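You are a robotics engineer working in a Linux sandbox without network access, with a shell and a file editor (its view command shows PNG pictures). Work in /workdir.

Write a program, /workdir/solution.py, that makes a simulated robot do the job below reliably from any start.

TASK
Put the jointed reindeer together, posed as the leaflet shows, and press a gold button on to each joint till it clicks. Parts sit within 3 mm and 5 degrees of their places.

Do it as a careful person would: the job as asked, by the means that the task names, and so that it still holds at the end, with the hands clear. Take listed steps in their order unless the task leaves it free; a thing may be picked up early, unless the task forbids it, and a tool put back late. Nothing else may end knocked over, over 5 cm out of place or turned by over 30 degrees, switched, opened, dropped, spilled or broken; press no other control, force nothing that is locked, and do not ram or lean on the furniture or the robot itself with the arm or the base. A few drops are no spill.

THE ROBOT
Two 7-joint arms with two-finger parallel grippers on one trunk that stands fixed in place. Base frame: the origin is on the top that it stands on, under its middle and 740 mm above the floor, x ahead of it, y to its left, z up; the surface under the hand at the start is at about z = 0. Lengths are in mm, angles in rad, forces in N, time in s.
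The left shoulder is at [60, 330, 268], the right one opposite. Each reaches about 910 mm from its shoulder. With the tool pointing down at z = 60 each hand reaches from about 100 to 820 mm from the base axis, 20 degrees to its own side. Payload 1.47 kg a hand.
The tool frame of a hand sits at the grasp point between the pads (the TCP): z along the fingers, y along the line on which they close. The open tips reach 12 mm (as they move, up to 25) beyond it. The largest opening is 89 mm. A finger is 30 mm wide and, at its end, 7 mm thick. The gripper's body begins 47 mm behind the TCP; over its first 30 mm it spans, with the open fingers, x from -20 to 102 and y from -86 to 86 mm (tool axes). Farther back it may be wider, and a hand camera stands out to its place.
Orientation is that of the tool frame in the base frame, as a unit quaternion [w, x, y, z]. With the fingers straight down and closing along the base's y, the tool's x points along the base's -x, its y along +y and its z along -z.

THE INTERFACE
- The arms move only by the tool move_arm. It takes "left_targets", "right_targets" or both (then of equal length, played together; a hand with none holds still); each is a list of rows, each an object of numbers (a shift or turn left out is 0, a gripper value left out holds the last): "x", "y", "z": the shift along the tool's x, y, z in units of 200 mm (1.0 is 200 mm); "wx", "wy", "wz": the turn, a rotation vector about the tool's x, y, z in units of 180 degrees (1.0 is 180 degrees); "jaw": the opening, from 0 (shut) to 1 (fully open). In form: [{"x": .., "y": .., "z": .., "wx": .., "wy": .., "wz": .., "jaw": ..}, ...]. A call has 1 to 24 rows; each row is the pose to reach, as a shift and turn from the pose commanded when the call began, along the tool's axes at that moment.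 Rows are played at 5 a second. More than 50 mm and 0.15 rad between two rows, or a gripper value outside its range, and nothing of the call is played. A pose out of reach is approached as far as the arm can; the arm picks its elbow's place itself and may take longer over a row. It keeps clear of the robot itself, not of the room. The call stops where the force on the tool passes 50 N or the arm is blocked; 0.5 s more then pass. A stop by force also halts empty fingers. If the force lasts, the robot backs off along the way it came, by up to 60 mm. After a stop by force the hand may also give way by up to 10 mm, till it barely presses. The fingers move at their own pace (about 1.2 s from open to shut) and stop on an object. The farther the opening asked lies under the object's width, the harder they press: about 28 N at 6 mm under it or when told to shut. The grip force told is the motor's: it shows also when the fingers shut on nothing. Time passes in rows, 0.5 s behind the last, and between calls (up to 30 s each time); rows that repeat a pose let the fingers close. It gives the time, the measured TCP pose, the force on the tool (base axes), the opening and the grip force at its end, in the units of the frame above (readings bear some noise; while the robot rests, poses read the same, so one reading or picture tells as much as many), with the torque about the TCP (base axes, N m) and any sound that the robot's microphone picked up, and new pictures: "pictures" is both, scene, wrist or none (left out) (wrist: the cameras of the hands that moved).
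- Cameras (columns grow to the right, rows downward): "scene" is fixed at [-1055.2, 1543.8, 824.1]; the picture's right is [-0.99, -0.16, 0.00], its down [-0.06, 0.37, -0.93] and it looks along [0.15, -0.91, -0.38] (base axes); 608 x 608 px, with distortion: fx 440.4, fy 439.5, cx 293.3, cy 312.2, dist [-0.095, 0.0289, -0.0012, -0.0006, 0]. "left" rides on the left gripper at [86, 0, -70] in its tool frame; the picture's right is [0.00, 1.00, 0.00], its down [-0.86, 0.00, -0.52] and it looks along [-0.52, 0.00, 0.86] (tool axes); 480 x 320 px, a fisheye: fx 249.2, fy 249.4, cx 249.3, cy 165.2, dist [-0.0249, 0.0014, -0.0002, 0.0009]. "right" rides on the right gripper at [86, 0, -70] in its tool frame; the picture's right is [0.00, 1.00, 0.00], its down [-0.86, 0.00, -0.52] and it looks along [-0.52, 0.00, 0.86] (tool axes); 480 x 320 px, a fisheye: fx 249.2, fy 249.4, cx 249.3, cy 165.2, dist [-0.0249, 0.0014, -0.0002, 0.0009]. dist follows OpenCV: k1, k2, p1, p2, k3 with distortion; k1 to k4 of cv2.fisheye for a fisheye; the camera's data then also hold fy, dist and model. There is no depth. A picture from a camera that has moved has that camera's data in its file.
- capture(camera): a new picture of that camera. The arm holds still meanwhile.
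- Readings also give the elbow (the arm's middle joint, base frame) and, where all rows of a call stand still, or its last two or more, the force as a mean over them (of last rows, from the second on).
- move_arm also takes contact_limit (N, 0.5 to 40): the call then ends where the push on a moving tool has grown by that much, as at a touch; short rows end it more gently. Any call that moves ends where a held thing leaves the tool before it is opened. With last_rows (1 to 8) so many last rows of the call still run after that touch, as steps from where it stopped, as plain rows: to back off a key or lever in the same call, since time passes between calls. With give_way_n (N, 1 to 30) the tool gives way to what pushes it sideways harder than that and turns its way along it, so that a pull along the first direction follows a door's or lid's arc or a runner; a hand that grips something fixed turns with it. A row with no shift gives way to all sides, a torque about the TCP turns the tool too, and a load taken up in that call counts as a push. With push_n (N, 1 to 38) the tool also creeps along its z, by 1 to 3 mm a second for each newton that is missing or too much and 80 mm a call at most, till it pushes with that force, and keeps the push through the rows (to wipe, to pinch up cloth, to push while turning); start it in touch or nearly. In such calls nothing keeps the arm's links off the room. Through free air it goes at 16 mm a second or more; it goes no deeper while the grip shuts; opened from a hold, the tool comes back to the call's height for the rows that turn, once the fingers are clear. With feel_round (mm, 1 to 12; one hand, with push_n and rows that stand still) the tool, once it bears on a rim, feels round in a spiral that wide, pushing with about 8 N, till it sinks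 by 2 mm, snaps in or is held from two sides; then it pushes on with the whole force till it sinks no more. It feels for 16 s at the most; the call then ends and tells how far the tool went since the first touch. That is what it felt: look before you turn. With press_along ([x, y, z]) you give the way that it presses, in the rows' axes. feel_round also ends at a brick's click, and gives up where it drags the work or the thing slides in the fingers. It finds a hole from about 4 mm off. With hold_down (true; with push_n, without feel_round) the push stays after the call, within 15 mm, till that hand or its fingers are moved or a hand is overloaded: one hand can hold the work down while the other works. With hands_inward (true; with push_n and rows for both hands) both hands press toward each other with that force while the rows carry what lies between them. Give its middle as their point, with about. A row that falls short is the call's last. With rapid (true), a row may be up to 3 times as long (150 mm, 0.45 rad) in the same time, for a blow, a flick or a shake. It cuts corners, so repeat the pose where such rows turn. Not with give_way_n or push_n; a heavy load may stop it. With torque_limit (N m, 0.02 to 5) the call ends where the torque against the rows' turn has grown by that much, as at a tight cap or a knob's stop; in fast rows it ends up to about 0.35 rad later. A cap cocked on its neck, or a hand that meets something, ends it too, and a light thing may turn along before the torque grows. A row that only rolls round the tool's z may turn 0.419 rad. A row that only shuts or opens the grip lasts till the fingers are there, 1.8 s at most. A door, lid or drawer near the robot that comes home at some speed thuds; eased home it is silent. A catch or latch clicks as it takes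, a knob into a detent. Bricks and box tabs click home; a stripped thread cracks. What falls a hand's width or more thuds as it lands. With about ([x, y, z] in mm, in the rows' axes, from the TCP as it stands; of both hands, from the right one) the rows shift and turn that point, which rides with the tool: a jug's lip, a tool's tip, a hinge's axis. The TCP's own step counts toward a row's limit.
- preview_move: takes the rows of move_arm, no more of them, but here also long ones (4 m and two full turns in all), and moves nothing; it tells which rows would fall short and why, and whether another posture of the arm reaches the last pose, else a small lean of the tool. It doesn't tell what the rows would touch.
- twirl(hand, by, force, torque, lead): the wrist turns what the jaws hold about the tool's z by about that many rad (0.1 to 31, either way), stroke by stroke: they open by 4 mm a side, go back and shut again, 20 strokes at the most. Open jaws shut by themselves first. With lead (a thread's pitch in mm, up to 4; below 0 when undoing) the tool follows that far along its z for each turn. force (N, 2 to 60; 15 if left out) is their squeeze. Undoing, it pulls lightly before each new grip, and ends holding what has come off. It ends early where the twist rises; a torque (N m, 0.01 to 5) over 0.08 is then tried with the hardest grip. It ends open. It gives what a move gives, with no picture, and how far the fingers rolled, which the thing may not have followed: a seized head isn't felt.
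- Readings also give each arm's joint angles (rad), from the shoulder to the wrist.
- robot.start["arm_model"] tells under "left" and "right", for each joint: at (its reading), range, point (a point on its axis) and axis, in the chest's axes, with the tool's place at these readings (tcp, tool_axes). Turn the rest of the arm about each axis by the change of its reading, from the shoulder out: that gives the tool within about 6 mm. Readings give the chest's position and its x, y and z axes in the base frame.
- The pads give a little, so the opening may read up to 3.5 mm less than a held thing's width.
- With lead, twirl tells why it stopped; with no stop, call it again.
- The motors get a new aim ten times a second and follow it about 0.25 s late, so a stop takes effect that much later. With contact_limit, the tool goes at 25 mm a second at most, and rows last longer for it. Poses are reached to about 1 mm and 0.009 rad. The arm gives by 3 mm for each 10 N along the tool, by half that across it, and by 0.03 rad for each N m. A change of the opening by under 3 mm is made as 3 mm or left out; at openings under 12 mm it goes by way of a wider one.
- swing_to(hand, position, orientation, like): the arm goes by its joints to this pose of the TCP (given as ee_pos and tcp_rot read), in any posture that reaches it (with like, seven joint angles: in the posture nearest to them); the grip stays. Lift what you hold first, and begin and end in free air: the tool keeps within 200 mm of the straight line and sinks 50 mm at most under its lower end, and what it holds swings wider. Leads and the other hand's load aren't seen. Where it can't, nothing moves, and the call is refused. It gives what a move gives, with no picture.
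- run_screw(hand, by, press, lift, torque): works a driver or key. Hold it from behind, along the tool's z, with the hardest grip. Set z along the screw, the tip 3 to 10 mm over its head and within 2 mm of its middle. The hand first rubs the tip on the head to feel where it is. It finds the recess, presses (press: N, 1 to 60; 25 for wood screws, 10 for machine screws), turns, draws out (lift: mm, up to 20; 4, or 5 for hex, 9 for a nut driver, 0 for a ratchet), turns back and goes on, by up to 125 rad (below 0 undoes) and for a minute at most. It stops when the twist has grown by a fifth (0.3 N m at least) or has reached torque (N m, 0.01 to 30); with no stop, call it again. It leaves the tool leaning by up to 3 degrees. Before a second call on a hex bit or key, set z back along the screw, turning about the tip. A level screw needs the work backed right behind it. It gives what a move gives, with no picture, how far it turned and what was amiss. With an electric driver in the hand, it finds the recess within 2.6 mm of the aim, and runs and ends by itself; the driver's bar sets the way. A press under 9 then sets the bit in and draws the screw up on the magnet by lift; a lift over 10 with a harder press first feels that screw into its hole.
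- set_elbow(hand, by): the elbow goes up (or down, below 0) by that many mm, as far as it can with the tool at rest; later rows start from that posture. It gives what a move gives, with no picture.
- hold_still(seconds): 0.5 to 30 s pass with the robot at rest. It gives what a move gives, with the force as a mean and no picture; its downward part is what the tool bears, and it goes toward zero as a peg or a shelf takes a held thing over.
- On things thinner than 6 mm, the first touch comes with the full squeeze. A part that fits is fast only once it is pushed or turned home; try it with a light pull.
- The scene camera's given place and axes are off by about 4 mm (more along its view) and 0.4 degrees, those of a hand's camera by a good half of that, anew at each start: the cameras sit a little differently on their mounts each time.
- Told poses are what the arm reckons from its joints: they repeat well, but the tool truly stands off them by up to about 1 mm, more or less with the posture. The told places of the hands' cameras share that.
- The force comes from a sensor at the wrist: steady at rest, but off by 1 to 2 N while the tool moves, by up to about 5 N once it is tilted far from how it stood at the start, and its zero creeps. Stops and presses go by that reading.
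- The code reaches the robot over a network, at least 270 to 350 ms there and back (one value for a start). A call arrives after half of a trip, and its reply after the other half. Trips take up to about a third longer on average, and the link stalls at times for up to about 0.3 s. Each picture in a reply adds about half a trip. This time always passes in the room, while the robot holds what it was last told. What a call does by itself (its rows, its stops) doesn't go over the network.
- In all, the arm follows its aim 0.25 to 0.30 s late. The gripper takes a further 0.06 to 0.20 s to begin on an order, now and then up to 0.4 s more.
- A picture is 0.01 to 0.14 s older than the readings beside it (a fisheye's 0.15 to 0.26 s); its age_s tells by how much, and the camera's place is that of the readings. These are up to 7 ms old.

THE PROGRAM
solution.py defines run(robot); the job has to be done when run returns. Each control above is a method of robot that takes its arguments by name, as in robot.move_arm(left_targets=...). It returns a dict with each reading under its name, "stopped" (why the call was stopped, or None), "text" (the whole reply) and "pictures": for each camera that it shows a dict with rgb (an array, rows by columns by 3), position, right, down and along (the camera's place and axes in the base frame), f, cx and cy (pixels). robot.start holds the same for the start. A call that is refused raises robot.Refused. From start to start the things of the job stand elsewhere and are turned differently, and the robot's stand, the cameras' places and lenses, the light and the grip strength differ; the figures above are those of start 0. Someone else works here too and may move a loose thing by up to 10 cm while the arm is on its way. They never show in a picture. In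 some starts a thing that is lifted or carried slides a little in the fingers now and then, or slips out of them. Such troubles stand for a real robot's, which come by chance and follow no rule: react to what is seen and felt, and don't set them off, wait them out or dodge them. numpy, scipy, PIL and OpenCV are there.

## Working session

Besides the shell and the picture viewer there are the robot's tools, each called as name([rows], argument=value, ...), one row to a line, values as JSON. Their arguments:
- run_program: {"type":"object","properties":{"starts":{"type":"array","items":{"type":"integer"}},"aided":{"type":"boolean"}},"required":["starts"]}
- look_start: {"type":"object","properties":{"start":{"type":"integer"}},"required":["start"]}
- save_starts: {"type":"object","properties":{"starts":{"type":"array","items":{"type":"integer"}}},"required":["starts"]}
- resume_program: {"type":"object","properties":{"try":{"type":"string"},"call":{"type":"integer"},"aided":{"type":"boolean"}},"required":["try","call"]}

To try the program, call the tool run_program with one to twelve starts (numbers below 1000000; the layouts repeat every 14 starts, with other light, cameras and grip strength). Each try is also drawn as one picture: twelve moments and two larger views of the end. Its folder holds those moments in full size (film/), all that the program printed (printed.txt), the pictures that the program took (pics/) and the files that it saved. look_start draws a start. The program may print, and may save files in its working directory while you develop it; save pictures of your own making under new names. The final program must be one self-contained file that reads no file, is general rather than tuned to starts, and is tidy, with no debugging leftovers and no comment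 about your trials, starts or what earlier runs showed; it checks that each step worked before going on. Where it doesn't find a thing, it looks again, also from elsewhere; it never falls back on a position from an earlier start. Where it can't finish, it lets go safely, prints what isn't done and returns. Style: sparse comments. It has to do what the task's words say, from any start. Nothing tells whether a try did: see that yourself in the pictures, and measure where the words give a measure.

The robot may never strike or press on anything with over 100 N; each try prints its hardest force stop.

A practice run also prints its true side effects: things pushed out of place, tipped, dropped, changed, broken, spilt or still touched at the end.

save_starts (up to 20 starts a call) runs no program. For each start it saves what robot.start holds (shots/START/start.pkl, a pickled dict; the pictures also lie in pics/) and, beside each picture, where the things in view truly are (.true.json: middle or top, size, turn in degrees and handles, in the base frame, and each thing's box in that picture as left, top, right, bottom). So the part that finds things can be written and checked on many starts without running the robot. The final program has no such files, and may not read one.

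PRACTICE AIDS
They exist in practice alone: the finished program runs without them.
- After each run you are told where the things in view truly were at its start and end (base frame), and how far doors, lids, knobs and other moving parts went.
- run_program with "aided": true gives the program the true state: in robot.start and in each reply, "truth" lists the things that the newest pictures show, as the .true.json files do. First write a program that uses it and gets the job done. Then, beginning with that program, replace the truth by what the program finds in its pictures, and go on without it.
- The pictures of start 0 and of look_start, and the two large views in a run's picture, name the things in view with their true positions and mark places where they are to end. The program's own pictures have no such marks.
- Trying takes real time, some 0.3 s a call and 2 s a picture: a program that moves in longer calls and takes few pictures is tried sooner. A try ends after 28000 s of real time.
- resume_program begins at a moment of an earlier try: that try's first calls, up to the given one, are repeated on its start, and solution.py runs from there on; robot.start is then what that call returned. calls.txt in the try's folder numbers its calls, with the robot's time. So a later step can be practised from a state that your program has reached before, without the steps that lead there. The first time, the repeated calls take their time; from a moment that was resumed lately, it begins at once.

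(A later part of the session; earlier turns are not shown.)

```bash
cd /workdir/dev; cat job.py
```

```text
from arm import *
import collections
import functools
import itertools


def seat(joint):
    _, x, y, angle = JOINTS[joint]
    return flat(x, y, THICK, np.radians(angle))


def grip(model, heading, lean=0., bite=7.):
    """The tool's pose in a thing's frame. A leaning tool holds it near the pads' low corner."""
    x, y, along, width = GRIPS[model.name]
    R = pointing(np.radians(along) + heading, lean)
    if not lean:
        return frame((x, y, tip_reach(width) - model.height + (2.5 if model.name == 'button' else 0.6)), R)
    level = R[:, 0] * [1, 1, 0] / np.cos(lean)
    corner = np.array([x, y, 0.8 - model.height]) - np.sign(lean) * level * bite
    return frame(corner - R @ [-15 * np.sign(lean), 0, tip_reach(width)], R)


def fingertips(tool, width, opening):
    return carry(tool, [(x, s * y, tip_reach(width)) for x in (-15, -7, 0, 7, 15) for s in (-1, 1)
                        for y in np.linspace(width / 2 + 3, opening / 2 + 7, 4)])


class Job:
    def __init__(self, robot):
        self.arms = left, right = [Arm(robot, side) for side in SIDES]
        left.other, right.other = right, left
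        self.models = {model.name: model for model in [*map(Plate, DRAWINGS), Button()]}
        self.leads = {name: [] for name in self.models}
        self.trunk, self.limbs = self.models['body'], [carry(seat(k), self.models[joint[0]].area) for k, joint in enumerate(JOINTS)]
        self.figure = np.vstack([self.trunk.area] + self.limbs)
        self.table = self.body = None
        self.fitted, self.buttoned, self.tried = set(), set(), []
        self.rng = np.random.default_rng(0)

    # Looking

    def survey(self):
        """Parks both arms high, and finds the mat and first leads to the things."""
        def lookout(arm, y, heading):
            side = np.sign(arm.chain.shoulder[1])
            arm.enter(arm.plans([(8 * abs(off), [frame((295, side * y, 320), pointing(side * heading + off, 0.15))])
                                 for off in (0, -0.4, 0.4, -0.9, 0.9)], OPEN), OPEN)
            return arm.look()

        for arm in self.arms:
            arm.move(raised(arm.aim, max(310 - arm.aim[2, 3], 0)))
        views = [lookout(arm, 320, -0.6) for arm in self.arms]
        for arm in self.arms:
            arm.home, arm.parked = arm.q, True
        for y, heading in ((90, 0.5), (300, -1.5), (150, -0.8)):
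            views += [lookout(arm, y, heading) for arm in self.arms]
            found = [f for view in views for f in detect(self.models['body'], view, (-100, -900), (500, 900), 3)]
            score, self.body = max(found, key=lambda f: f[0], default=(0, None))
            if score > 0.6:
                break
        else:
            raise Trouble('the body is nowhere to be seen')
        self.table = Table(views, self.body, np.array([arm.chain.shoulder[:2] for arm in self.arms] + [(0, 0)]))
        for arm in self.arms:
            arm.room, arm.floor = self.table.room, TRAVEL_FLOOR
        for name, model in self.models.items():
            for _, pose in sorted((f for view in views for f in self.loose(model, view, 0.5)), key=lambda f: f[0]):
                self.lead(name, carry(pose, model.middle))
            LOG('## leads', name, [p[:2].round() for p in self.leads[name][::-1]])

    def lead(self, name, place):
        self.leads[name] = [other for other in self.leads[name] if norm(other[:2] - place[:2]) > 20] + [place]

    def choose(self, options, *widths):
        """The arm and the opening that are best for any of their options, with the plans."""
        best, chosen = np.inf, None
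        for width, arm in itertools.product(widths, sorted(self.arms, key=lambda arm: arm.parked)):
            change = 2. * (arm.parked and not arm.other.parked) + 12 * (width != widths[0])
            plans = arm.plans(options(arm, width), width, limit=best - change)
            if plans and plans[0][0] + change < best:
                best, chosen = plans[0][0] + change, (arm, plans, width)
        if not chosen:
            raise Trouble('out of reach')
        return chosen

    def outlooks(self, place, distance, leans=(0.3, 0.55, 0.05, -0.15), sight=GAZE):
        """Options from which a hand camera has a free view of the place."""
        columns = np.vstack([balls_of(MAST_SHAPE)] + [arm.chain.foot for arm in self.arms])
        options = []
        for heading, lean, shift in itertools.product(HEADINGS, leans, (0, 70)):
            R = pointing(heading, lean)
            eye = place + self.table.outward(place) * shift - R @ sight * distance
            if gaps(np.linspace(place, eye, 12)[1:], np.zeros(11), columns[:, :3], columns[:, 3]).min() > 15:
                options.append((5 * abs(leans[0] - lean) + shift / 18 + self.rng.random(), [frame(eye - R @ LENS, R)]))
        return options

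    def look_at(self, place, distance=200.):
        options = self.outlooks(np.r_[place[:2], 8.], distance)
        arm, *way = self.choose(lambda arm, _: [(cost + 6 * (not arm.calibrated), poses) for cost, poses in options], 70.)
        arm.enter(*way)
        view = arm.look()
        self.table.note(view)
        return view

    def loose(self, model, view, least):
        """(score, pose) of the things of a kind in a picture that are not part of the figure."""
        taken = [carry(self.body @ seat(k), model.middle) for k in (self.buttoned if model.name == 'button' else self.fitted)]
        out = []
        for score, pose in detect(model, view, self.table.low - 40, self.table.high + 40, 14 if model.name == 'button' else 8):
            place = carry(pose, model.middle)
            if model.name == 'button':
                score -= 0.15 * (norm(view.tints(place + 19 * circle(16))[0]) > 0.3).mean()
            if score > least and all(norm(place[:2] - other[:2]) > 12 for other in taken):
                out.append((score, pose))
            LOG('   seen', model.name, round(score, 2), PR(pose))
        return sorted(out, key=lambda f: -f[0])

    def find(self, name):
        """A loose thing's pose, and the close picture that shows it. Where the leads give out, the whole mat is searched."""
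        model, leads = self.models[name], self.leads
        spots = lattice(self.table.low + 50, self.table.high, 0., 152.).reshape(-1, 3)
        spots = sorted(spots, key=lambda spot: -norm(spot - (leads[name] or [self.body[:3, 3]])[-1]))
        for _ in range(40):
            if not leads[name] and not spots:
                break
            place = (leads[name] or spots).pop()
            try:
                view = self.look_at(place, 280. if name == 'body' else 190.)
            except Trouble:
                continue
            for score, pose in self.loose(model, view, 0.55):
                middle = carry(pose, model.middle)
                if norm(middle[:2] - place[:2]) < 40:
                    leads[name] = [other for other in leads[name] if norm(other[:2] - middle[:2]) > 20]
                    LOG('## found', name, round(score, 2), PR(pose))
                    return pose, view
                self.lead(name, middle)
        raise Trouble('no loose %s is to be seen' % name)

    def track_body(self, view):
        pose, share = relocate(self.models['body'], view, self.body)
        LOG('## body', PR(pose), round(share, 2))
        if share < 0.5:
            raise Trouble('the body is not where it was')
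        self.body = pose

    def track_held(self, arm, view):
        """Measures how the thing sits in the fingers, and hides it in the picture."""
        model, guess = arm.thing, view.tool @ arm.held
        if model.name == 'button':
            pose, share = relocate(model, view, guess, (2, 2, 0.01, 1e-4, 1e-4, 1e-4))
        else:
            pose, share = relocate(model, view, guess)
            pose, share, _ = locate(model, [view], pose, *((HELD, (3, 2)) if share > 0.85 else (FREE, (10, 8, 6, 4, 3, 2))))
        LOG('## held', PR(inv(guess) @ pose), round(share, 2))
        if share < 0.4:
            raise Trouble('the %s does not sit in the fingers as it did' % model.name)
        arm.held = inv(view.tool) @ pose
        view.hide(carry(pose, np.vstack([model.points, model.points - UP * (model.height + 1)])))

    def measure(self, joint, view):
        """By how much a part is turned from its pose in the leaflet; None unless it sits on its peg."""
        home = self.body @ seat(joint)
        model = self.models[JOINTS[joint][0]].less(np.zeros((1, 3)))
        sag = (0.6 if joint in self.buttoned else 1.2) / norm(model.middle)
        droop = nudge([0, 0, 0, *np.cross(UP, model.middle) * sag / norm(model.middle)])
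        best = (0.55, None)
        for angle in (0, 0.12, -0.12, 0.25, -0.25, 0.4, -0.4):
            pose, share, _ = locate(model, [view], home @ flat(0, 0, 0, angle) @ droop, (0.5, 0.5, 0.2, sag, sag, 0.1), (10, 7, 5, 3, 2))
            off = inv(home) @ pose
            if share > best[0] and norm(off[:3, 3]) < 2:
                best = share, yaw_of(off)
            LOG('## measure', joint, PR(off), round(share, 2))
            if best[0] > 0.75:
                break
        return best[1]

    def calibrate(self, arm):
        """Finds how the camera sits on its mount, from pictures of the body taken from several sides."""
        model, views = self.models['body'], []
        options = self.outlooks(self.body[:3, 3], 150., (0.,), SIGHT)
        for _ in range(3):
            spread = [(cost + sum(14 * max(poses[0][:3, 0] @ v.tool[:3, 0] + 0.4, 0) ** 2 for v in views), poses) for cost, poses in options]
            arm.enter(arm.plans(spread, 70.), 70.)
            views.append(arm.look())
        sights = [(v, model, lambda x, v=v: inv(v.pose @ nudge(x[:6])) @ self.body @ nudge(x[6:])) for v in views]
        x, share, _ = adjust(sights, (1.5, 1.5, 1.5, 0.005, 0.005, 0.005, 3, 3, 0.01, 1e-3, 1e-3, 0.05), (16, 12, 9, 6, 4, 2.5, 2))
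        LOG('## cal', arm.side, x[:3], x[3:6] * 1000, share, [round(yaw_of(v.tool), 1) for v in views])
        if share < 0.9 - 0.04 * len(self.fitted) or norm(x[:3]) > 7:
            raise Trouble('the pictures of the body do not agree')
        arm.fix, arm.calibrated, self.body = arm.fix @ nudge(x[:6]), True, self.body @ flat(*x[6:8], 0, x[11])

    # Handling

    def grips(self, model, pose, opening):
        """(penalty, tool's pose in the thing's frame, whether it is upright) of the ways to take a thing."""
        width = GRIPS[model.name][3]
        if model.name == 'button':
            styles = [(0, 0., 0), (20, -0.25, 8), (20, 0.3, 8), (22, -0.42, 8), (27, -0.6, 5), (24, 0.6, 5),
                      (26, 0.85, 3), (28, 1.05, 2)]
            headings = (np.arange(40) + self.rng.random()) * np.pi / 20
        else:
            styles, headings = [(0, 0., 0)] + [(20 + 20 * lean, s * lean, 2) for lean in (0.15, 0.3) for s in (-1, 1)], (0, np.pi)
        found = [(cost, grip(model, heading, lean, bite), not lean) for cost, lean, bite in styles for heading in headings]
        tips = np.array([fingertips(pose @ hold, width, opening) for _, hold, _ in found])
        crowd = np.maximum(5 - self.table.leeway(tips, carry(pose, model.area)), 0) * (pose[2, 3] < model.height + 8)
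        on_foot = ((self.table.off_columns(tips).min(-1) < 66) & (tips[..., 2] < 11)).any(1)
        extra = 4 * crowd.max(1) + 4 * crowd.mean(1) + sum(6 * (norm(tips - tried).max(1) < 6) for tried in self.tried)
        return [(cost + more + self.rng.random(), hold, upright)
                for (cost, hold, upright), more, barred in zip(found, extra, on_foot) if not barred]

    def placings(self, model, joint, held):
        """Options that bring a thing, held as given, on to its joint."""
        home = self.body @ seat(joint)
        places = [flat(*home[:3, 3] + UP * model.height, heading) for heading in HEADINGS] if model.name == 'button' else [home]
        inward = self.body[:3, 3] - home[:3, 3]
        goals = [place @ inv(held) for place in places]
        return [(6 * max(0.6 - goal[:3, 0] @ inward / norm(inward), 0), [raised(goal, 14), goal]) for goal in goals]

    def fetch(self, name, joint):
        """Takes up a thing for a joint. One that can only be taken awkwardly is first set down in the open."""
        model, width = self.models[name], GRIPS[name][3]

        @functools.cache
        def later(arm, heading):
            plans = arm.plans(self.placings(model, joint, inv(grip(model, heading))), width + 8, False) if arm.calibrated else []
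            return min(plans[0][0], DETOUR) if plans else DETOUR

        def onward(arm, hold, upright):
            turned = name != 'button' and hold[:3, 0] @ grip(model, 0)[:3, 0] < 0
            return later(arm, np.pi * turned) if upright else DETOUR

        for _ in range(3):
            pose, view = self.find(name)
            self.lead(name, carry(pose, model.middle))
            grips = {opening: self.grips(model, pose, opening) for opening in (width + SPARE, OPEN)}
            arm, plans, opening = self.choose(lambda arm, opening: [
                (cost + onward(arm, hold, upright), [backed(pose @ hold, 22), pose @ hold])
                for cost, hold, upright in grips[opening]], *grips)
            self.tried.append(fingertips(plans[0][2][-1], width, opening))
            _, hold, upright = grips[opening][arm.enter(plans, opening)]
            self.pick(arm, model, pose, view, hold)
            self.tried.pop()
            if onward(arm, hold, upright) < DETOUR:
                self.track_held(arm, arm.look())
                return arm
            self.set_down(arm)
        raise Trouble('the %s cannot be brought to its place' % name)

    def pick(self, arm, model, pose, earlier, hold):
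        view = arm.look()
        now, share = relocate(model, view, pose)
        LOG('## pick', model.name, PR(inv(pose) @ now), round(share, 2), PR(hold))
        if view.calibrated and earlier.calibrated and (share < 0.7 or norm(carry(now - pose, model.middle)) > 2.5):
            now, share, _ = locate(model, [earlier, view], pose, FREE, (14, 10, 8, 5, 3, 2))
            LOG('## pick free', PR(now), round(share, 2))
        if share < 0.65 or likeness(model, view, now) < 0.35 or carry(now, model.middle)[2] < model.height - 1.5:
            raise Trouble('the %s is not where it was' % model.name)
        self.clasp(arm, self.within_reach(arm, now @ hold), GRIPS[model.name][3])
        arm.thing, arm.held = model, inv(arm.pose) @ now
        arm.held[1, 3] -= carry(arm.held, (*GRIPS[model.name][:2], 0))[1]
        self.leads[model.name].pop()
        self.table.taken &= (self.table.distances(carry(now, model.area)) > 8) | (now[2, 3] > model.height + 2)
        arm.move(backed(arm.aim, 22), step=10)
        arm.trail.pop()
        arm.retreat()

    def within_reach(self, arm, goal):
        """Next to a column the robot holds its hand off; a slightly shallower grip may still do."""
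        if self.table.off_columns(goal[:3, 3]).min() > 140:
            return goal
        for less in (0, 1.2, 2.4):
            shy = frame(self.table.outward(goal[:3, 3]) * less) @ goal
            if arm.reaches(backed(shy, 12), shy):
                return shy
        raise Trouble('the hand cannot get there this way')

    def clasp(self, arm, goal, width):
        arm.move(backed(goal, 12))
        if arm.lower(goal, 3.) > 2:
            raise Trouble('the fingers met something')
        arm.move(raised(arm.aim, goal[2, 3] - arm.pose[2, 3]))
        arm.move(width=0., hold=1)
        if abs(arm.width - width) > 4:
            arm.move(width=max(arm.width, width) + 8)
            raise Trouble('the fingers missed')

    def set_down(self, arm):
        """Lays what the arm holds on a free spot from which it is easy to take."""
        model, table = arm.thing, self.table
        size = max(norm(model.points - model.middle).max(), 24.)
        spots = table.grid[::8, ::8].reshape(-1, 3)
        figure = carry(self.body, self.figure)
        free = np.min([table.leeway(spots, figure), table.distances(figure)[table.cells(spots)], table.inset(spots) - 15], 0) - size
        reach = table.off_columns(spots)
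        worker = reach[:, [other.calibrated for other in self.arms] + [False]].min(1)
        cost = (norm(spots - arm.pose[:3, 3]) / 60 + np.maximum(15 - free, 0) + np.maximum(worker - 420, 0) / 10
                + np.maximum([200, 200, 170] - reach, 0).sum(1) / 10)
        below = np.r_[model.middle[:2], -model.height]
        options = []
        for _ in range(3):
            spot = spots[cost.argmin()]
            goals = [flat(*spot[:2], 0.3, heading) @ frame(-below) @ inv(arm.held) for heading in HEADINGS]
            options += [(cost.min(), [raised(goal, 22), goal]) for goal in goals]
            cost[norm(spots - spot) < 60] = np.inf
        goal = options[arm.enter(arm.plans(options, arm.width + 8))][1][1]
        arm.lower(goal, 3.)
        self.release(arm)

    def release(self, arm):
        self.lead(arm.thing.name, carry(arm.pose @ arm.held, arm.thing.middle))
        arm.thing = None
        arm.move(width=arm.width + 7)
        arm.move(raised(arm.aim, 22), step=8, hold=1)
        arm.trail = arm.trail[:1]

    # The steps

    def make_room(self):
        """Slides the body, by one of its pegs, to where its limbs and the hands have room."""
        table, model = self.table, self.models['body']
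        holds = [seat(k) @ grip(self.models[joint[0]], 0) for k, joint in enumerate(JOINTS)]
        outline = np.vstack([self.figure[::17]] + [fingertips(hold, 22, 30) for hold in holds])
        work = np.array([T[:3, 3] for T in holds + [seat(k) for k in range(6)]])
        moves = np.mgrid[-160:161:8, -120:121:8, -4:5].reshape(3, -1).T * [1, 1, 0.12]

        def moved(points, share=1.):
            turned = points @ back(turn(2, moves[:, 2] * share) @ self.body[:3, :3])
            return turned + (self.body[:3, 3] + moves * [share, share, 0])[:, None]

        own, shape, reach = carry(self.body, model.area), moved(outline), table.off_columns(moved(work)).min(1)
        free = np.min([table.leeway(shape, own), table.inset(shape) + 10, table.off_columns(shape).min(-1) - 63], (0, 2))
        swept = np.hstack([moved(model.points[model.rim][::9], share) for share in (0.25, 0.5, 0.75)])
        cramp = np.maximum(14 - free, 0) ** 2 / 8 + (np.maximum([165, 165, 152] - reach, 0) ** 2).sum(1) / 90
        cost = (cramp + np.maximum(5 - table.leeway(swept, own).min(1), 0) * 4 + norm(moves[:, :2]) / 30
                + 4 * np.abs(moves[:, 2]) + 2.5 * moves.any(1))
        dx, dy, angle = moves[cost.argmin()]
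        LOG('## room', dx, dy, angle, cost.min(), free[cost.argmin()], reach[cost.argmin()], 'stay', cost[~moves.any(1)])
        if not (dx or dy or angle):
            return False
        target = flat(dx, dy, 0) @ self.body @ flat(0, 0, 0, angle)
        holds = [frame((x, y, tip_reach(PEG) + 2), pointing(heading)) for _, x, y, _ in JOINTS for heading in HEADINGS]
        options = [(norm(hold[:2, 3]) / 20, [raised(self.body @ hold, 22), self.body @ hold, target @ hold]) for hold in holds]
        arm, *way = self.choose(lambda arm, _: options * arm.calibrated, PEG + SPARE)
        hold = holds[arm.enter(*way)]
        self.track_body(arm.look())
        self.clasp(arm, self.body @ hold, PEG)
        arm.trail = []
        arm.move(raised(target @ hold, 0.5), step=6)
        self.body, table.taken = target, table.taken & (table.distances(own) > 8)
        arm.move(width=PEG + 10)
        arm.move(raised(arm.aim, 22), step=10)
        arm.trail = [arm.entry(arm.aim, arm.width)]
        return True

    def fit(self, joint):
        """Sets a part on its peg."""
        name = JOINTS[joint][0]
        arm = self.fetch(name, joint)
        arm.enter(arm.plans(self.placings(arm.thing, joint, arm.held), arm.width + 8))
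        self.thread(arm, lambda: self.body @ seat(joint), 9.)
        self.release(arm)
        view = arm.look()
        self.track_body(view)
        if self.measure(joint, view) is None:
            raise Trouble('the %s is not on its peg' % name)
        self.leads[name].pop()
        self.note_fitted(self.fitted | {joint})

    def note_fitted(self, joints):
        self.fitted = joints
        self.models['body'] = self.trunk.less(np.vstack([self.limbs[k] for k in joints])) if joints else self.trunk

    def thread(self, arm, home, depth):
        """Lowers the held thing's hole over a peg that stands out by depth, feeling for it if need be."""
        for dx, dy in PROBES:
            view = arm.look()
            self.track_held(arm, view)
            self.track_body(view)
            goal = home() @ inv(arm.held) @ flat(dx, dy, 0)
            above = raised(goal, depth + 2.5)
            arm.move(above, hold=1)
            miss = flat(*(above - arm.pose)[:2, 3] * 0.7, 0)
            arm.move(miss @ raised(above, -1.5))
            if arm.move(miss @ raised(goal, depth * 0.6), step=0.22, orbit=0.8, contact_limit=4.):
                arm.lower(miss @ raised(goal, 0.3), 1.5)
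            left = (arm.pose - goal)[2, 3]
            LOG('## thread', dx, dy, round(left, 1), (arm.pose - goal)[:2, 3])
            if left < depth * 0.64:
                return goal
            arm.move(raised(arm.aim, 4), hold=1)
        raise Trouble('the %s does not go on to its peg' % arm.thing.name)

    def button(self, joint):
        """Presses a button on to a joint till it clicks."""
        arm = self.fetch('button', joint)
        options = self.placings(arm.thing, joint, arm.held)
        goal = options[arm.enter(arm.plans(options, arm.width + 8))][1][1]
        place = inv(self.body) @ goal @ arm.held
        arm.clicked = False
        self.thread(arm, lambda: self.body @ place, 5.)
        for push in (3.5, 2, 2, 2, 2):
            arm.move(raised(arm.aim, -push), step=1.2)
            LOG('## push', (arm.pose - goal)[:3, 3], arm.force, arm.clicked)
            if arm.clicked or arm.force[2] > 25:
                break
        arm.move(raised(arm.aim, (arm.pose - arm.aim)[2, 3] + 0.5))
        if not arm.clicked:
            raise Trouble('the button did not click')
        self.buttoned.add(joint)
        self.release(arm)
        self.leads['button'].pop()

    def straighten(self, joint, angle):
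        """Turns a part about its peg."""
        model = self.models[JOINTS[joint][0]]
        width = GRIPS[model.name][3]
        holds = [raised(grip(model, heading), -1. if 'leg' in model.name else 0.) for heading in (0, np.pi)]

        def poses(hold):
            home = self.body @ seat(joint)
            return [raised(home @ flat(0, 0, 0, angle) @ hold, 22), home @ flat(0, 0, 0, angle) @ hold, home @ hold]

        arm, *way = self.choose(lambda arm, _: [(0, poses(hold)) for hold in holds] * arm.calibrated, width + 9)
        hold = holds[arm.enter(*way)]
        self.track_body(arm.look())
        _, start, end = poses(hold)
        self.clasp(arm, start, width)
        arm.move(end, step=2)
        arm.move(width=width + 7)
        arm.move(raised(arm.aim, 22), step=8)

    def review(self):
        """Looks at the figure, and puts right whatever has shifted."""
        for _ in range(10):
            self.lead('body', self.body[:3, 3])
            self.body, view = self.find('body')
            self.track_body(view)
            angles = {joint: self.measure(joint, view) for joint in self.fitted}
            self.note_fitted({joint for joint, angle in angles.items() if angle is not None} | self.buttoned)
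            crooked = [(joint, angle) for joint, angle in angles.items()
                       if angle and abs(angle) > np.radians(3.8 if joint in self.buttoned else 2.2)]
            reach = self.table.off_columns(self.body[:3, 3])[:2]
            for arm, distance in zip(self.arms, reach):
                if not arm.calibrated and distance <= max(reach.min(), 520):
                    self.calibrate(arm)
            if crooked:
                self.straighten(*crooked[0])
            elif self.fitted or not self.make_room():
                return
        raise Trouble('the figure does not stay as it is posed')

    def recover(self):
        """Empties the hands and takes them back into free air."""
        for arm in self.arms:
            if arm.parked:
                continue
            if arm.thing:
                arm.move(hold=2, contact_limit=20.)
                if arm.width < 6:
                    self.lead(arm.thing.name, arm.pose[:3, 3])
                    arm.thing = None
            if arm.pose[2, 3] < 55:
                arm.move(raised(arm.aim, 20), step=8)
            arm.trail = [arm.entry(arm.aim, arm.width)]
            if arm.thing:
                self.set_down(arm)

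    def work(self):
        if self.table is None:
            self.survey()
        self.review()
        for joint in range(6):
            if joint not in self.fitted:
                self.fit(joint)
        for joint in BUTTON_ORDER:
            if joint not in self.buttoned:
                self.review()
                if len(self.fitted) < 6:
                    raise Trouble('a part has come off')
                self.button(joint)
        self.review()

    def undone(self):
        return ([JOINTS[k][0] for k in range(6) if k not in self.fitted]
                + ['button on the ' + JOINTS[k][0] for k in range(6) if k not in self.buttoned])


def run(robot):
    LOG(WATCH(robot))
    job, done, failures = Job(robot), False, collections.Counter()
    LOG(RESUME(job))
    while not done and failures[len(job.undone())] < 8:
        try:
            if failures:
                job.recover()
            job.work()
            done = True
        except (Trouble, robot.Refused) as trouble:
            print('Trying again:', trouble)
            LOG('## TROUBLE', trouble)
            failures[len(job.undone())] += 1
    for step in [job.recover] * (not done) + [arm.park for arm in job.arms]:
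        try:
            step()
        except (Trouble, robot.Refused) as trouble:
            print('While clearing the hands:', trouble)
    print('The reindeer is finished.' if done else 'Not done: ' + ', '.join(job.undone() or ['the pose']))
```

```bash
cd /workdir/dev; cat shapes.py; cat vis.py
```

```text
import numpy as np
DRAWINGS = {'body': ([('brown',
            [(-64.76, 17.6, 16.16), (-49.02, 1.67, 33.76), (-49.11, 19.83, 15.91), (2.44, -0.13, 34.12), (29.98, 19.96, 16.45), (60.92, 17.56, 17.78),
             (46.74, 1.61, 34.86), (-59.87, 2.48, 23.01), (57.68, 3.97, 23.79), (-25.09, -0.06, 33.07), (25.0, -0.01, 33.02)])],
          [('white', [(-28.47, 10.2, 12.13), (16.6, 9.96, 11.81), (16.53, 40.0, 12.03), (-28.44, 40.0, 11.94)]),
           ('red', [(-28.77, 9.98, 8.12), (16.42, 10.05, 8.41), (16.49, 40.0, 8.39), (-28.51, 40.0, 8.42)]),
           ('gold', [(-6.11, 29.58, 0.0), (-12.5, 9.97, 0.0), (-1.47, 17.13, 0.0)]), ('gold', [(-16.18, 22.05, 0.0), (4.34, 22.13, 0.0), (-6.06, 13.65, 0.0)]),
           ('gold', [(-5.72, 29.16, 0.0), (0.47, 9.81, 0.0), (-11.06, 17.54, 0.0)])]),
 'head': ([('cream', [(18.47, 59.98, 3.1), (12.65, 74.89, 3.11)]), ('cream', [(12.37, 74.53, 3.57), (16.27, 91.6, 3.07)]),
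           ('cream', [(13.18, 73.87, 3.15), (0.33, 81.86, 3.02)]), ('cream', [(30.95, 60.02, 3.12), (35.77, 74.46, 3.09)]),
           ('cream', [(36.29, 74.57, 3.23), (33.31, 91.44, 3.12)]), ('cream', [(35.19, 72.75, 3.13), (47.18, 81.74, 3.0)]),
           ('brown', [(-0.03, 0.04, 14.05), (20.91, 43.32, 14.0)]), ('brown', [(24.14, 43.79, 17.95), (51.92, 36.73, 10.08)]),
           ('brown', [(13.19, 52.54, 5.02), (0.34, 57.67, 5.52), (-6.86, 58.89, 2.02)]), ('black', [(59.18, 40.68, 4.93)])],
          [('cream', [(51.01, 34.69, 10.94)]), ('black', [(59.18, 40.68, 4.93)]), ('white', [(30.17, 48.77, 4.19)]), ('black', [(31.44, 48.8, 2.0)]),
           ('green', [(-8.07, 26.02, 3.97), (25.08, 10.17, 4.05)]), ('gold', [(14.98, 14.79, 3.53)]), ('hole', [(-0.06, -0.03, 2.76)])]),
 'tail': ([('cream', [(0.03, 0.15, 11.1), (-1.97, 26.14, 10.72), (4.36, 43.3, 3.43)])], [('white', [(3.92, 44.29, 13.5)]), ('hole', [(-0.01, -0.05, 2.73)])]),
 'hind leg': ([('green', [(-0.12, 0.06, 12.99), (2.7, -21.82, 11.18)]), ('green', [(2.85, -21.79, 11.05), (-7.29, -51.78, 8.13)]),
               ('green', [(-7.42, -51.03, 8.09), (-3.86, -80.03, 7.66)]),
               ('dark', [(-11.52, -81.21, 0.0), (5.3, -81.42, 0.0), (8.84, -92.29, 0.0), (-11.71, -92.25, 0.0)])],
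              [('white', [(-20.0, -20.5, 2.72), (20.0, -20.67, 2.62)]), ('white', [(-20.0, -33.49, 2.7), (20.0, -33.7, 2.54)]),
               ('white', [(-20.0, -46.58, 2.6), (20.0, -46.7, 2.56)]), ('white', [(-20.0, -59.62, 2.63), (20.0, -59.61, 2.61)]),
               ('white', [(-20.0, -72.55, 2.54), (20.0, -72.77, 2.68)]), ('hole', [(-0.14, -0.05, 2.66)])]),
 'foreleg': ([('red', [(-0.02, 0.18, 11.94), (1.37, -47.73, 8.49)]), ('red', [(1.89, -46.77, 8.71), (-0.44, -80.86, 7.76)]),
              ('dark', [(-8.65, -81.27, 0.0), (7.99, -81.51, 0.0), (11.76, -92.43, 0.0), (-8.71, -92.26, 0.0)])],
             [('white', [(-20.0, -20.28, 2.66), (20.0, -20.77, 2.67)]), ('white', [(-20.0, -33.46, 2.72), (20.0, -33.74, 2.65)]),
              ('white', [(-20.0, -46.67, 2.68), (20.0, -46.68, 2.61)]), ('white', [(-20.0, -59.58, 2.63), (20.0, -59.81, 2.62)]),
              ('white', [(-20.0, -72.63, 2.64), (20.0, -72.75, 2.61)]), ('hole', [(-0.02, -0.02, 2.66)])])}
COLOURS = dict(brown=(184, 118, 66), red=(190, 62, 55), green=(82, 130, 78), white=(230, 218, 205), gold=(205, 155, 60),
               cream=(240, 210, 168), dark=(80, 58, 48), black=(55, 52, 52), hole=(50, 35, 25), brass=(170, 125, 65), mat=(108, 113, 119))
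THICK, REST, CELL = 4., 12., 2.
LEVEL = (3, 3, 0.01, 1e-4, 1e-4, 0.06)
HELD = (3, 3, 0.5, 0.02, 0.02, 0.05)
FREE = (3, 3, 3, 0.08, 0.08, 0.08)
MAT_SIZE = np.array([420., 860.])
NEAR = np.array([250., 480.])

# Part, and its peg and angle in the body's frame, in the leaflet's order.
JOINTS = [('hind leg', -57.0, -15.1, -22.4), ('hind leg', -22.1, -18.3, -0.4), ('foreleg', 23.75, -18.45, 0.),
          ('foreleg', 58.65, -16.35, 23.7), ('tail', -64.9, 19.75, 49.3), ('head', 60.8, 19.25, -9.9)]
# Where each thing is held: x, y, the pads' direction and the width between them.
GRIPS = {'hind leg': (-2.3, -37., 77.3, 21.5), 'foreleg': (1., -40., 91.5, 20.3), 'tail': (-1.3, 19., 94.4, 21.5),
         'head': (8., 16.6, 64.2, 28.), 'button': (0., 0., 0., 14.)}
BUTTON_ORDER = (4, 5, 0, 1, 2, 3)
PEG, SPARE, DETOUR = 5., 13., 25.
PROBES = [(0, 0)] * 3 + [(r * x, r * y) for r in (0.8, 1.6) for x, y in ((1, 0), (-1, 0), (0, 1), (0, -1))]
import copy
import cv2
from scipy.spatial import KDTree
from scipy import fft, ndimage
from kin import *
from shapes import *


def hull(circles):
    around = np.linspace(0, 2 * np.pi, 72, endpoint=False)
    points = np.vstack([np.c_[x + r * np.cos(around), y + r * np.sin(around)] for x, y, r in circles])
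    return cv2.convexHull(points.astype(np.float32))[:, 0].astype(float)


def inside(polygon, points):
    side = np.roll(polygon, -1, 0) - polygon
    out = np.c_[side[:, 1], -side[:, 0]]
    return (points[..., :2] @ out.T <= (polygon * out).sum(1)).all(-1)


def tint(rgb, mat):
    """Red over green and green over blue, as logarithms, against the mat's colour."""
    return -np.diff(np.log((rgb + 8) / (mat + 8)), axis=-1)


def circle(count):
    around = np.linspace(0, 2 * np.pi, count, endpoint=False)
    return np.c_[np.cos(around), np.sin(around), 0 * around]


class Plate:
    """A flat painted part. Its frame lies in its top face."""
    height, yaws = THICK, np.linspace(0, 2 * np.pi, 60, endpoint=False)

    def __init__(self, name, spacing=1.5):
        self.name = name
        self.solid, self.paint = ([(c, hull(circles)) for c, circles in group] for group in DRAWINGS[name])
        points, normals = [], []
        for _, polygon in self.solid + self.paint:
            ring = np.vstack([polygon, polygon[0]])
            side = np.diff(ring, axis=0)
            run = np.r_[0, np.cumsum(norm(side))]
            at = np.arange(0.3, run[-1], min(spacing, run[-1] / 20))
            points.append(np.c_[np.interp(at, run, ring[:, 0]), np.interp(at, run, ring[:, 1]), 0 * at])
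            way = (side / norm(side)[:, None])[np.searchsorted(run, at) - 1]
            normals.append(np.c_[way[:, 1], -way[:, 0], 0 * at])
        points, normals = np.vstack(points), np.vstack(normals)
        deep, within, beyond, far = (self.colour_at(points + normals * d) for d in (-1.5, -0.15, 0.15, 1.5))
        keep = (norm(within - beyond) > 45) & within.any(1) & (deep == within).all(1) & (far == beyond).all(1)
        self.points, self.normals, self.within, self.beyond = points[keep], normals[keep], within[keep], beyond[keep]
        self.rim = ~self.beyond.any(1)
        grid = np.mgrid[-100:101:CELL, -100:101:CELL, 0:1].reshape(3, -1).T
        self.area = grid[self.covers(grid)]
        self.middle = self.area.mean(0)
        self.tint = tint(self.colour_at(self.area), np.array(COLOURS['mat']))

    def covers(self, points):
        return np.any([inside(polygon, points) for _, polygon in self.solid], 0)

    def colour_at(self, points):
        out = np.zeros(points.shape[:-1] + (3,))
        for colour, polygon in self.solid + self.paint:
            out[inside(polygon, points)] = COLOURS[colour]
        return out * self.covers(points)[..., None]

    def less(self, cover):
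        """The same part, without what lies under or next to the given places."""
        rest, tree = copy.copy(self), KDTree(cover)
        for fields in (('points', 'normals', 'within', 'beyond', 'rim'), ('area', 'tint')):
            keep = tree.query(getattr(self, fields[0]))[0] > 6
            for field in fields:
                setattr(rest, field, getattr(self, field)[keep])
        return rest

    def edges(self, eye):
        """Clean edges as seen from the eye: points, outward normals and the change of colour, where known."""
        wall = ((eye - self.points) * self.normals).sum(1) / max(eye[2], 1) * THICK
        keep = ~self.rim | (wall < 0.3)
        change = (self.beyond - self.within) * ~self.rim[:, None]
        return self.points[keep], self.normals[keep], change[keep]


class Button:
    """A gold button. Its frame lies at the foot of its shallow dome."""
    name, radius, height, yaws, middle = 'button', 7., 8.3, [0.], np.zeros(3)

    def __init__(self):
        self.normals = circle(48)
        self.points = self.normals * self.radius
        self.area = np.vstack([circle(6) * 2, circle(14) * 5])
        self.tint = np.tile(tint(np.array(COLOURS['brass']), np.array(COLOURS['mat'])), (len(self.area), 1))

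    def edges(self, eye):
        near = self.normals @ eye > self.radius
        top, foot = near | (eye[2] > 0), near | (eye[2] < -self.height)
        side = np.cross(UP, eye) / norm(eye[:2])
        sides = np.repeat([side, -side], 4, 0)
        drop = UP * self.height * np.tile([0.2, 0.4, 0.6, 0.8], 2)[:, None]
        points = np.vstack([self.points[top], self.points[foot] - UP * self.height, sides * self.radius - drop])
        return points, np.vstack([self.normals[top], self.normals[foot], sides]), 0 * points


class View:
    """A hand camera's picture; pose takes the camera's frame to the base frame."""

    def __init__(self, picture, tcp, fix):
        axes = Rotation.from_matrix(np.c_[picture['right'], picture['down'], picture['along']]).as_matrix()
        self.tool = frame(tcp, axes @ MOUNT.T)
        self.pose = self.tool @ frame(LENS, MOUNT) @ fix
        self.focal, self.centre = np.array([picture['f'], picture['fy']]), np.array([picture['cx'], picture['cy']])
        self.dist = np.r_[np.array(picture['dist'], float)[::-1], 1]
        self.rgb = cv2.GaussianBlur(np.asarray(picture['rgb'], np.float32), (0, 0), 0.6)
        rows, cols = np.indices(self.rgb.shape[:2])
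        self.clear = (norm((np.dstack([cols, rows]) - self.centre) / self.focal) < 0.95).astype(np.uint8)
        self.clear[:3] = self.clear[-3:] = self.clear[:, :3] = self.clear[:, -3:] = 0

    def pixels(self, c):
        radius = np.hypot(c[..., 0], c[..., 1]) + 1e-9
        angle = np.minimum(np.arctan2(radius, c[..., 2]), 1.5)
        return self.centre + self.focal * c[..., :2] * (angle * np.polyval(self.dist, angle ** 2) / radius)[..., None]

    def project(self, points):
        return self.pixels(carry(inv(self.pose), points))

    def tints(self, points):
        """Tints at places, and whether they show. The mat, the bluest thing there is, serves as the reference."""
        pixels = cv2.blur(self.rgb, (5, 5))[(self.clear > 0) & (self.rgb[..., 2] > 0.3 * self.rgb.mean())][::7]
        order = np.argsort(pixels[:, 2] / (pixels[:, 0] + 1))
        mat, uv = np.median(pixels[order[int(0.82 * len(order)):]], 0), self.project(points)
        return tint(self.sample(self.rgb, uv), mat), self.sample(self.clear, uv) > 0

    def hide(self, points):
        cv2.fillConvexPoly(self.clear, cv2.convexHull(self.project(points).round().astype(np.int32)), 0)

    def hide_balls(self, balls):
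        around = np.linspace(0, 2 * np.pi, 12, endpoint=False)[:, None]
        for *centre, radius in balls:
            way = centre - self.pose[:3, 3]
            if way @ self.pose[:3, 2] > 0.2 * norm(way):
                _, u, v = np.linalg.svd([way])[2]
                outline = centre + (radius + 6) * (u * np.cos(around) + v * np.sin(around))
                self.hide(np.maximum(outline, (-np.inf, -np.inf, 10)))

    def hide_fingers(self, tool, width):
        y, z = width / 2, tip_reach(width)
        for side in (-1, 1):
            for section in ([(y - 1.5, z + 1), (y + 10, z + 1), (y - 1.5, z - 42), (y + 17, z - 42)],
                            [(y - 2, z - 38), (y + 20, z - 38), (0, -70), (80, -70)]):
                self.hide(carry(tool, [(x, side * a, b) for x in (-17, 17) for a, b in section]))

    def sample(self, image, uv):
        return cv2.remap(image, np.array(uv, np.float32, ndmin=3, order='C'), None, cv2.INTER_LINEAR).reshape(uv.shape[:-1] + image.shape[2:])

    def match(self, model, seen, span):
        """Looks for the model's edges up to span pixels from where the pose `seen` (camera frame) puts them."""
        points, normals, change = model.edges(inv(seen)[:3, 3])
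        uv = self.pixels(carry(seen, points))
        along = self.pixels(carry(seen, points + 0.1 * np.cross(UP, normals))) - uv
        along /= norm(along)[:, None] + 1e-9
        across = along[:, ::-1] * [1, -1]
        across *= np.sign(((self.pixels(carry(seen, points + 0.1 * normals)) - uv) * across).sum(1))[:, None]
        shown = self.sample(self.clear, uv) > 0
        steps = np.arange(-span - 1, span + 1.1, 0.5)
        line = uv[:, None] + steps[:, None] * across[:, None]
        profile = sum(self.sample(self.rgb, line + s * along[:, None]) for s in (-1, 0, 1)) / 3
        slope = (profile[:, 2:] - profile[:, :-2]) / (profile.mean((1, 2))[:, None, None] + 15)
        known = change.any(1)
        strength = np.where(known[:, None], (slope * (change / (norm(change)[:, None] + 1e-9))[:, None]).sum(2), norm(slope))
        a, b, c = strength[:, :-2], strength[:, 1:-1], strength[:, 2:]
        score = b * ((b >= a) & (b > c)) * np.exp(-0.7 * (steps[2:-2] / span) ** 2)
        k, n = score.argmax(1), np.arange(len(uv))
        a, b, c = a[n, k], b[n, k], c[n, k]
        shift = steps[k + 2] + 0.25 * np.clip((a - c) / np.minimum(a - 2 * b + c, -1e-6), -1, 1)
        weight = np.clip((b - 0.04) / 0.1, 0, 1) * (score[n, k] > 0) * np.where(known, 1, 0.7)
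        return points[shown], (uv + shift[:, None] * across)[shown], across[shown], weight[shown]


def adjust(sights, sigma, spans=(6, 4, 2.5, 2)):
    """Fits parameters with prior spread sigma. A sight is (view, model, function from parameters to pose in the camera).

    Returns the parameters, the share of visible edges that were met, and the number of visible edges."""
    sigma = np.array(sigma, float)
    x, share, count = np.zeros(len(sigma)), 0., 0
    for span in spans:
        found = [view.match(model, seen(x * sigma), span) for view, model, seen in sights]
        weight = np.concatenate([f[3] for f in found])
        count = len(weight)
        if count < 8:
            return x * sigma, 0., count

        def misses(x):
            return np.concatenate([((view.pixels(carry(seen(x * sigma), points)) - uv) * across).sum(1)
                                   for (view, _, seen), (points, uv, across, _) in zip(sights, found)])

        miss = misses(x)
        J = np.stack([(misses(x + 1e-3 * e) - miss) / 1e-3 for e in np.eye(len(x))], 1)
        step = np.zeros(len(x))
        for soft in np.geomspace(span, max(span / 5, 0.5), 8):
            w = weight / (1 + ((miss + J @ step) / soft) ** 2) ** 2
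            step = -np.linalg.solve(J.T @ (J * w[:, None]) + np.eye(len(x)), J.T @ (w * miss) + x)
        x += step
        share = np.mean((np.abs(miss + J @ step) < 1) & (weight > 0.2))
    return x * sigma, share, count


def locate(model, views, guess, sigma, spans=(6, 4, 2.5, 2)):
    sights = [(v, model, lambda x, T=inv(v.pose) @ guess: T @ nudge(x)) for v in views]
    x, share, count = adjust(sights, sigma, spans)
    return guess @ nudge(x), share, count


def relocate(model, view, guess, sigma=LEVEL):
    """Pose and share of edges met for a thing that is at or near the guess."""
    tries = [locate(model, [view], guess, sigma, spans)[:2] for spans in ((4, 3, 2), (12, 8, 5, 3, 2))]
    return max(tries, key=lambda found: found[1])


def lattice(low, high, z, cell=CELL):
    x, y = np.mgrid[low[0]:high[0]:cell, low[1]:high[1]:cell]
    return np.dstack([x, y, 0 * x + z])


def suspects(model, view, low, high, count):
    """Flat poses at which the picture's edges and tints are most like the model's."""
    eye = view.pose[:3, 3]
    grid = lattice(np.maximum(low, eye[:2] - 1.8 * eye[2]), np.minimum(high, eye[:2] + 1.8 * eye[2]), 10.)
    if min(grid.shape[:2]) < 10:
        return []
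    tints, shown = view.tints(grid)
    light = np.log(view.sample(cv2.GaussianBlur(view.rgb, (0, 0), 150 / eye[2]), view.project(grid)) + 15)
    gx, gy = np.gradient(light, axis=(0, 1))
    grain = np.dstack([(gx * gx - gy * gy).sum(2), 2 * (gx * gy).sum(2)]) / ((gx * gx + gy * gy).sum(2, keepdims=True) + 0.015)
    tints = np.clip(tints, -0.8, 1.3)
    image = np.dstack([grain, tints, (tints ** 2).sum(2), shown]) * ndimage.binary_erosion(shown)[..., None]
    size = [fft.next_fast_len(n + 46, True) for n in shown.shape]
    spectrum = fft.rfft2(image.astype(np.float32).transpose(2, 0, 1), size)
    scores = []
    for yaw in model.yaws:
        T = flat(0, 0, 0, yaw) @ frame(-model.middle)
        doubled = 2 * (np.arctan2(model.normals[:, 1], model.normals[:, 0]) + yaw)
        paint = np.c_[2 * model.tint, -np.ones(len(model.area)), 0.25 - (model.tint ** 2).sum(1)] / len(model.area)
        kernel = np.zeros((*size, 6), np.float32)
        for points, part, values in ((model.points, kernel[..., :2], np.c_[np.cos(doubled), np.sin(doubled)] / len(doubled)),
                                     (model.area, kernel[..., 2:], paint)):
            np.add.at(part, tuple((carry(T, points)[:, :2] / CELL).round().astype(int).T), values)
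        total = (spectrum * fft.rfft2(kernel.transpose(2, 0, 1).copy()).conj()).sum(0)
        scores.append(fft.irfft2(total, size)[:shown.shape[0], :shown.shape[1]])
    scores = np.array(scores)
    peaks = np.argwhere((scores == ndimage.maximum_filter(scores, (9, 5, 5), mode='wrap')) & (scores > 0.2))
    peaks = sorted(peaks, key=lambda at: -scores[tuple(at)])[:count]
    return [flat(*grid[i, j], model.yaws[k]) @ frame(-model.middle) for k, i, j in peaks]


def likeness(model, view, pose):
    """From 0 to 1: how well the tints at the pose are the model's, and whether enough of it shows."""
    tints, shown = view.tints(carry(pose, model.area))
    if shown.mean() < 0.3:
        return 0.
    miss = norm(tints - model.tint)[shown] / (0.2 + 0.35 * norm(model.tint).mean())
    return np.exp(-0.5 * miss ** 2).mean() * min(shown.mean() + 0.35, 1)


def detect(model, view, low, high, count=8):
    """(score, pose) of the model's kind of thing in a picture, lying on the mat or on a rest; best first."""
    eye, found = view.pose[:3, 3], []
    for guess in suspects(model, view, low, high, count):
        for z in (model.height, REST + model.height)[:1 if model.name in ('body', 'button') else 2]:
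            ray = carry(guess, model.middle) - eye
            pose, share, _ = locate(model, [view], frame(ray * (z - guess[2, 3]) / ray[2]) @ guess, LEVEL,
                                    np.geomspace(max(1100 / norm(ray), 3), 2, 4))
            found.append((share * likeness(model, view, pose), pose))
    out = []
    for score, pose in sorted(found, key=lambda f: -f[0]):
        if all(norm(carry(pose, model.middle) - carry(other[1], model.middle)) > (10 if model.name == 'button' else 30) for other in out):
            out.append((score, pose))
    return out


class Table:
    """The work mat: where it lies, the room around it and what is on it."""

    def __init__(self, views, body, columns):
        grid = lattice((-400, -1300), (900, 1300), 0., 4.)
        steps, light, weight = np.zeros((2, *grid.shape[:2])), np.zeros(grid.shape[:2]), np.full(grid.shape[:2], 1e-3)
        for view in views:
            uv = view.project(grid)
            blue = np.log(view.sample(view.rgb, uv)[..., 2] + 10)
            shown = ndimage.binary_erosion(view.sample(view.clear, uv) > 0, iterations=2)
            steps += np.clip(np.gradient(blue), -0.1, 0.1) * shown
            light, weight = light + blue * shown, weight + shown
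        a, b = (MAT_SIZE // 4).astype(int)
        along_y = ndimage.uniform_filter1d(steps[0] / weight, b, 1, origin=-(b // 2))
        along_x = ndimage.uniform_filter1d(steps[1] / weight, a, 0, origin=-(a // 2))
        score = along_y[a:, :-b] - along_y[:-a, :-b] + along_x[:-a, b:] - along_x[:-a, :-b]
        corner = grid[:-a, :-b, :2]
        score[(np.abs(corner + MAT_SIZE / 2 - body[:2, 3]) > MAT_SIZE / 2 - 30).any(2)] = -1
        i, j = np.unravel_index(score.argmax(), score.shape)
        self.low, self.high, self.columns = corner[i, j], corner[i, j] + MAT_SIZE, columns

        # The dark floor shows past the open side; leaflets and a wall stand past the other.
        past = [light[rows, j:j + b].sum() / weight[rows, j:j + b].sum() for rows in (slice(i - 30, i - 10), slice(i + a + 10, i + a + 30))]
        low, high = np.minimum(self.low - (230, 160), -NEAR), np.maximum(self.high + (230, 160), NEAR)
        if past[0] < past[1]:
            self.room = Room(low - (300, 0), high, [(1, self.high[0])])
        else:
            self.room = Room(low, high + (300, 0), [(-1, self.low[0])])
        LOG('## mat', self.low, self.high, past, score.max())
        self.grid = lattice(self.low - 40, self.high + 40, 2.)
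        self.taken = np.ones(self.grid.shape[:2], bool)
        for view in views:
            self.note(view)

    def note(self, view):
        tints, shown = view.tints(self.grid)
        shown &= norm(self.grid[..., :2] - view.pose[:2, 3]) < 1.4 * view.pose[2, 3]
        self.taken[shown] = ndimage.binary_opening(norm(tints) > 0.27, np.ones((2, 2)))[shown]

    def cells(self, points):
        at = np.clip(((points[..., :2] - self.grid[0, 0, :2]) / CELL).round().astype(int), 0, np.array(self.taken.shape) - 1)
        return at[..., 0], at[..., 1]

    def distances(self, points):
        free = np.ones_like(self.taken)
        free[self.cells(points)] = False
        return ndimage.distance_transform_edt(free) * CELL

    def leeway(self, points, without):
        """How far places are from any thing, the one that covers `without` left aside."""
        others = self.taken & (self.distances(without) > 8)
        return (ndimage.distance_transform_edt(~others) * CELL)[self.cells(points)]

    def inset(self, points):
        return np.minimum(points[..., :2] - self.low, self.high - points[..., :2]).min(-1)

    def outward(self, place):
        away = np.r_[place[:2] - self.columns[self.off_columns(place).argmin()], 0]
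        return away / norm(away)

    def off_columns(self, points):
        """Distances from the left arm's foot, the right arm's and the mast's."""
        return norm(points[..., None, :2] - self.columns)
```

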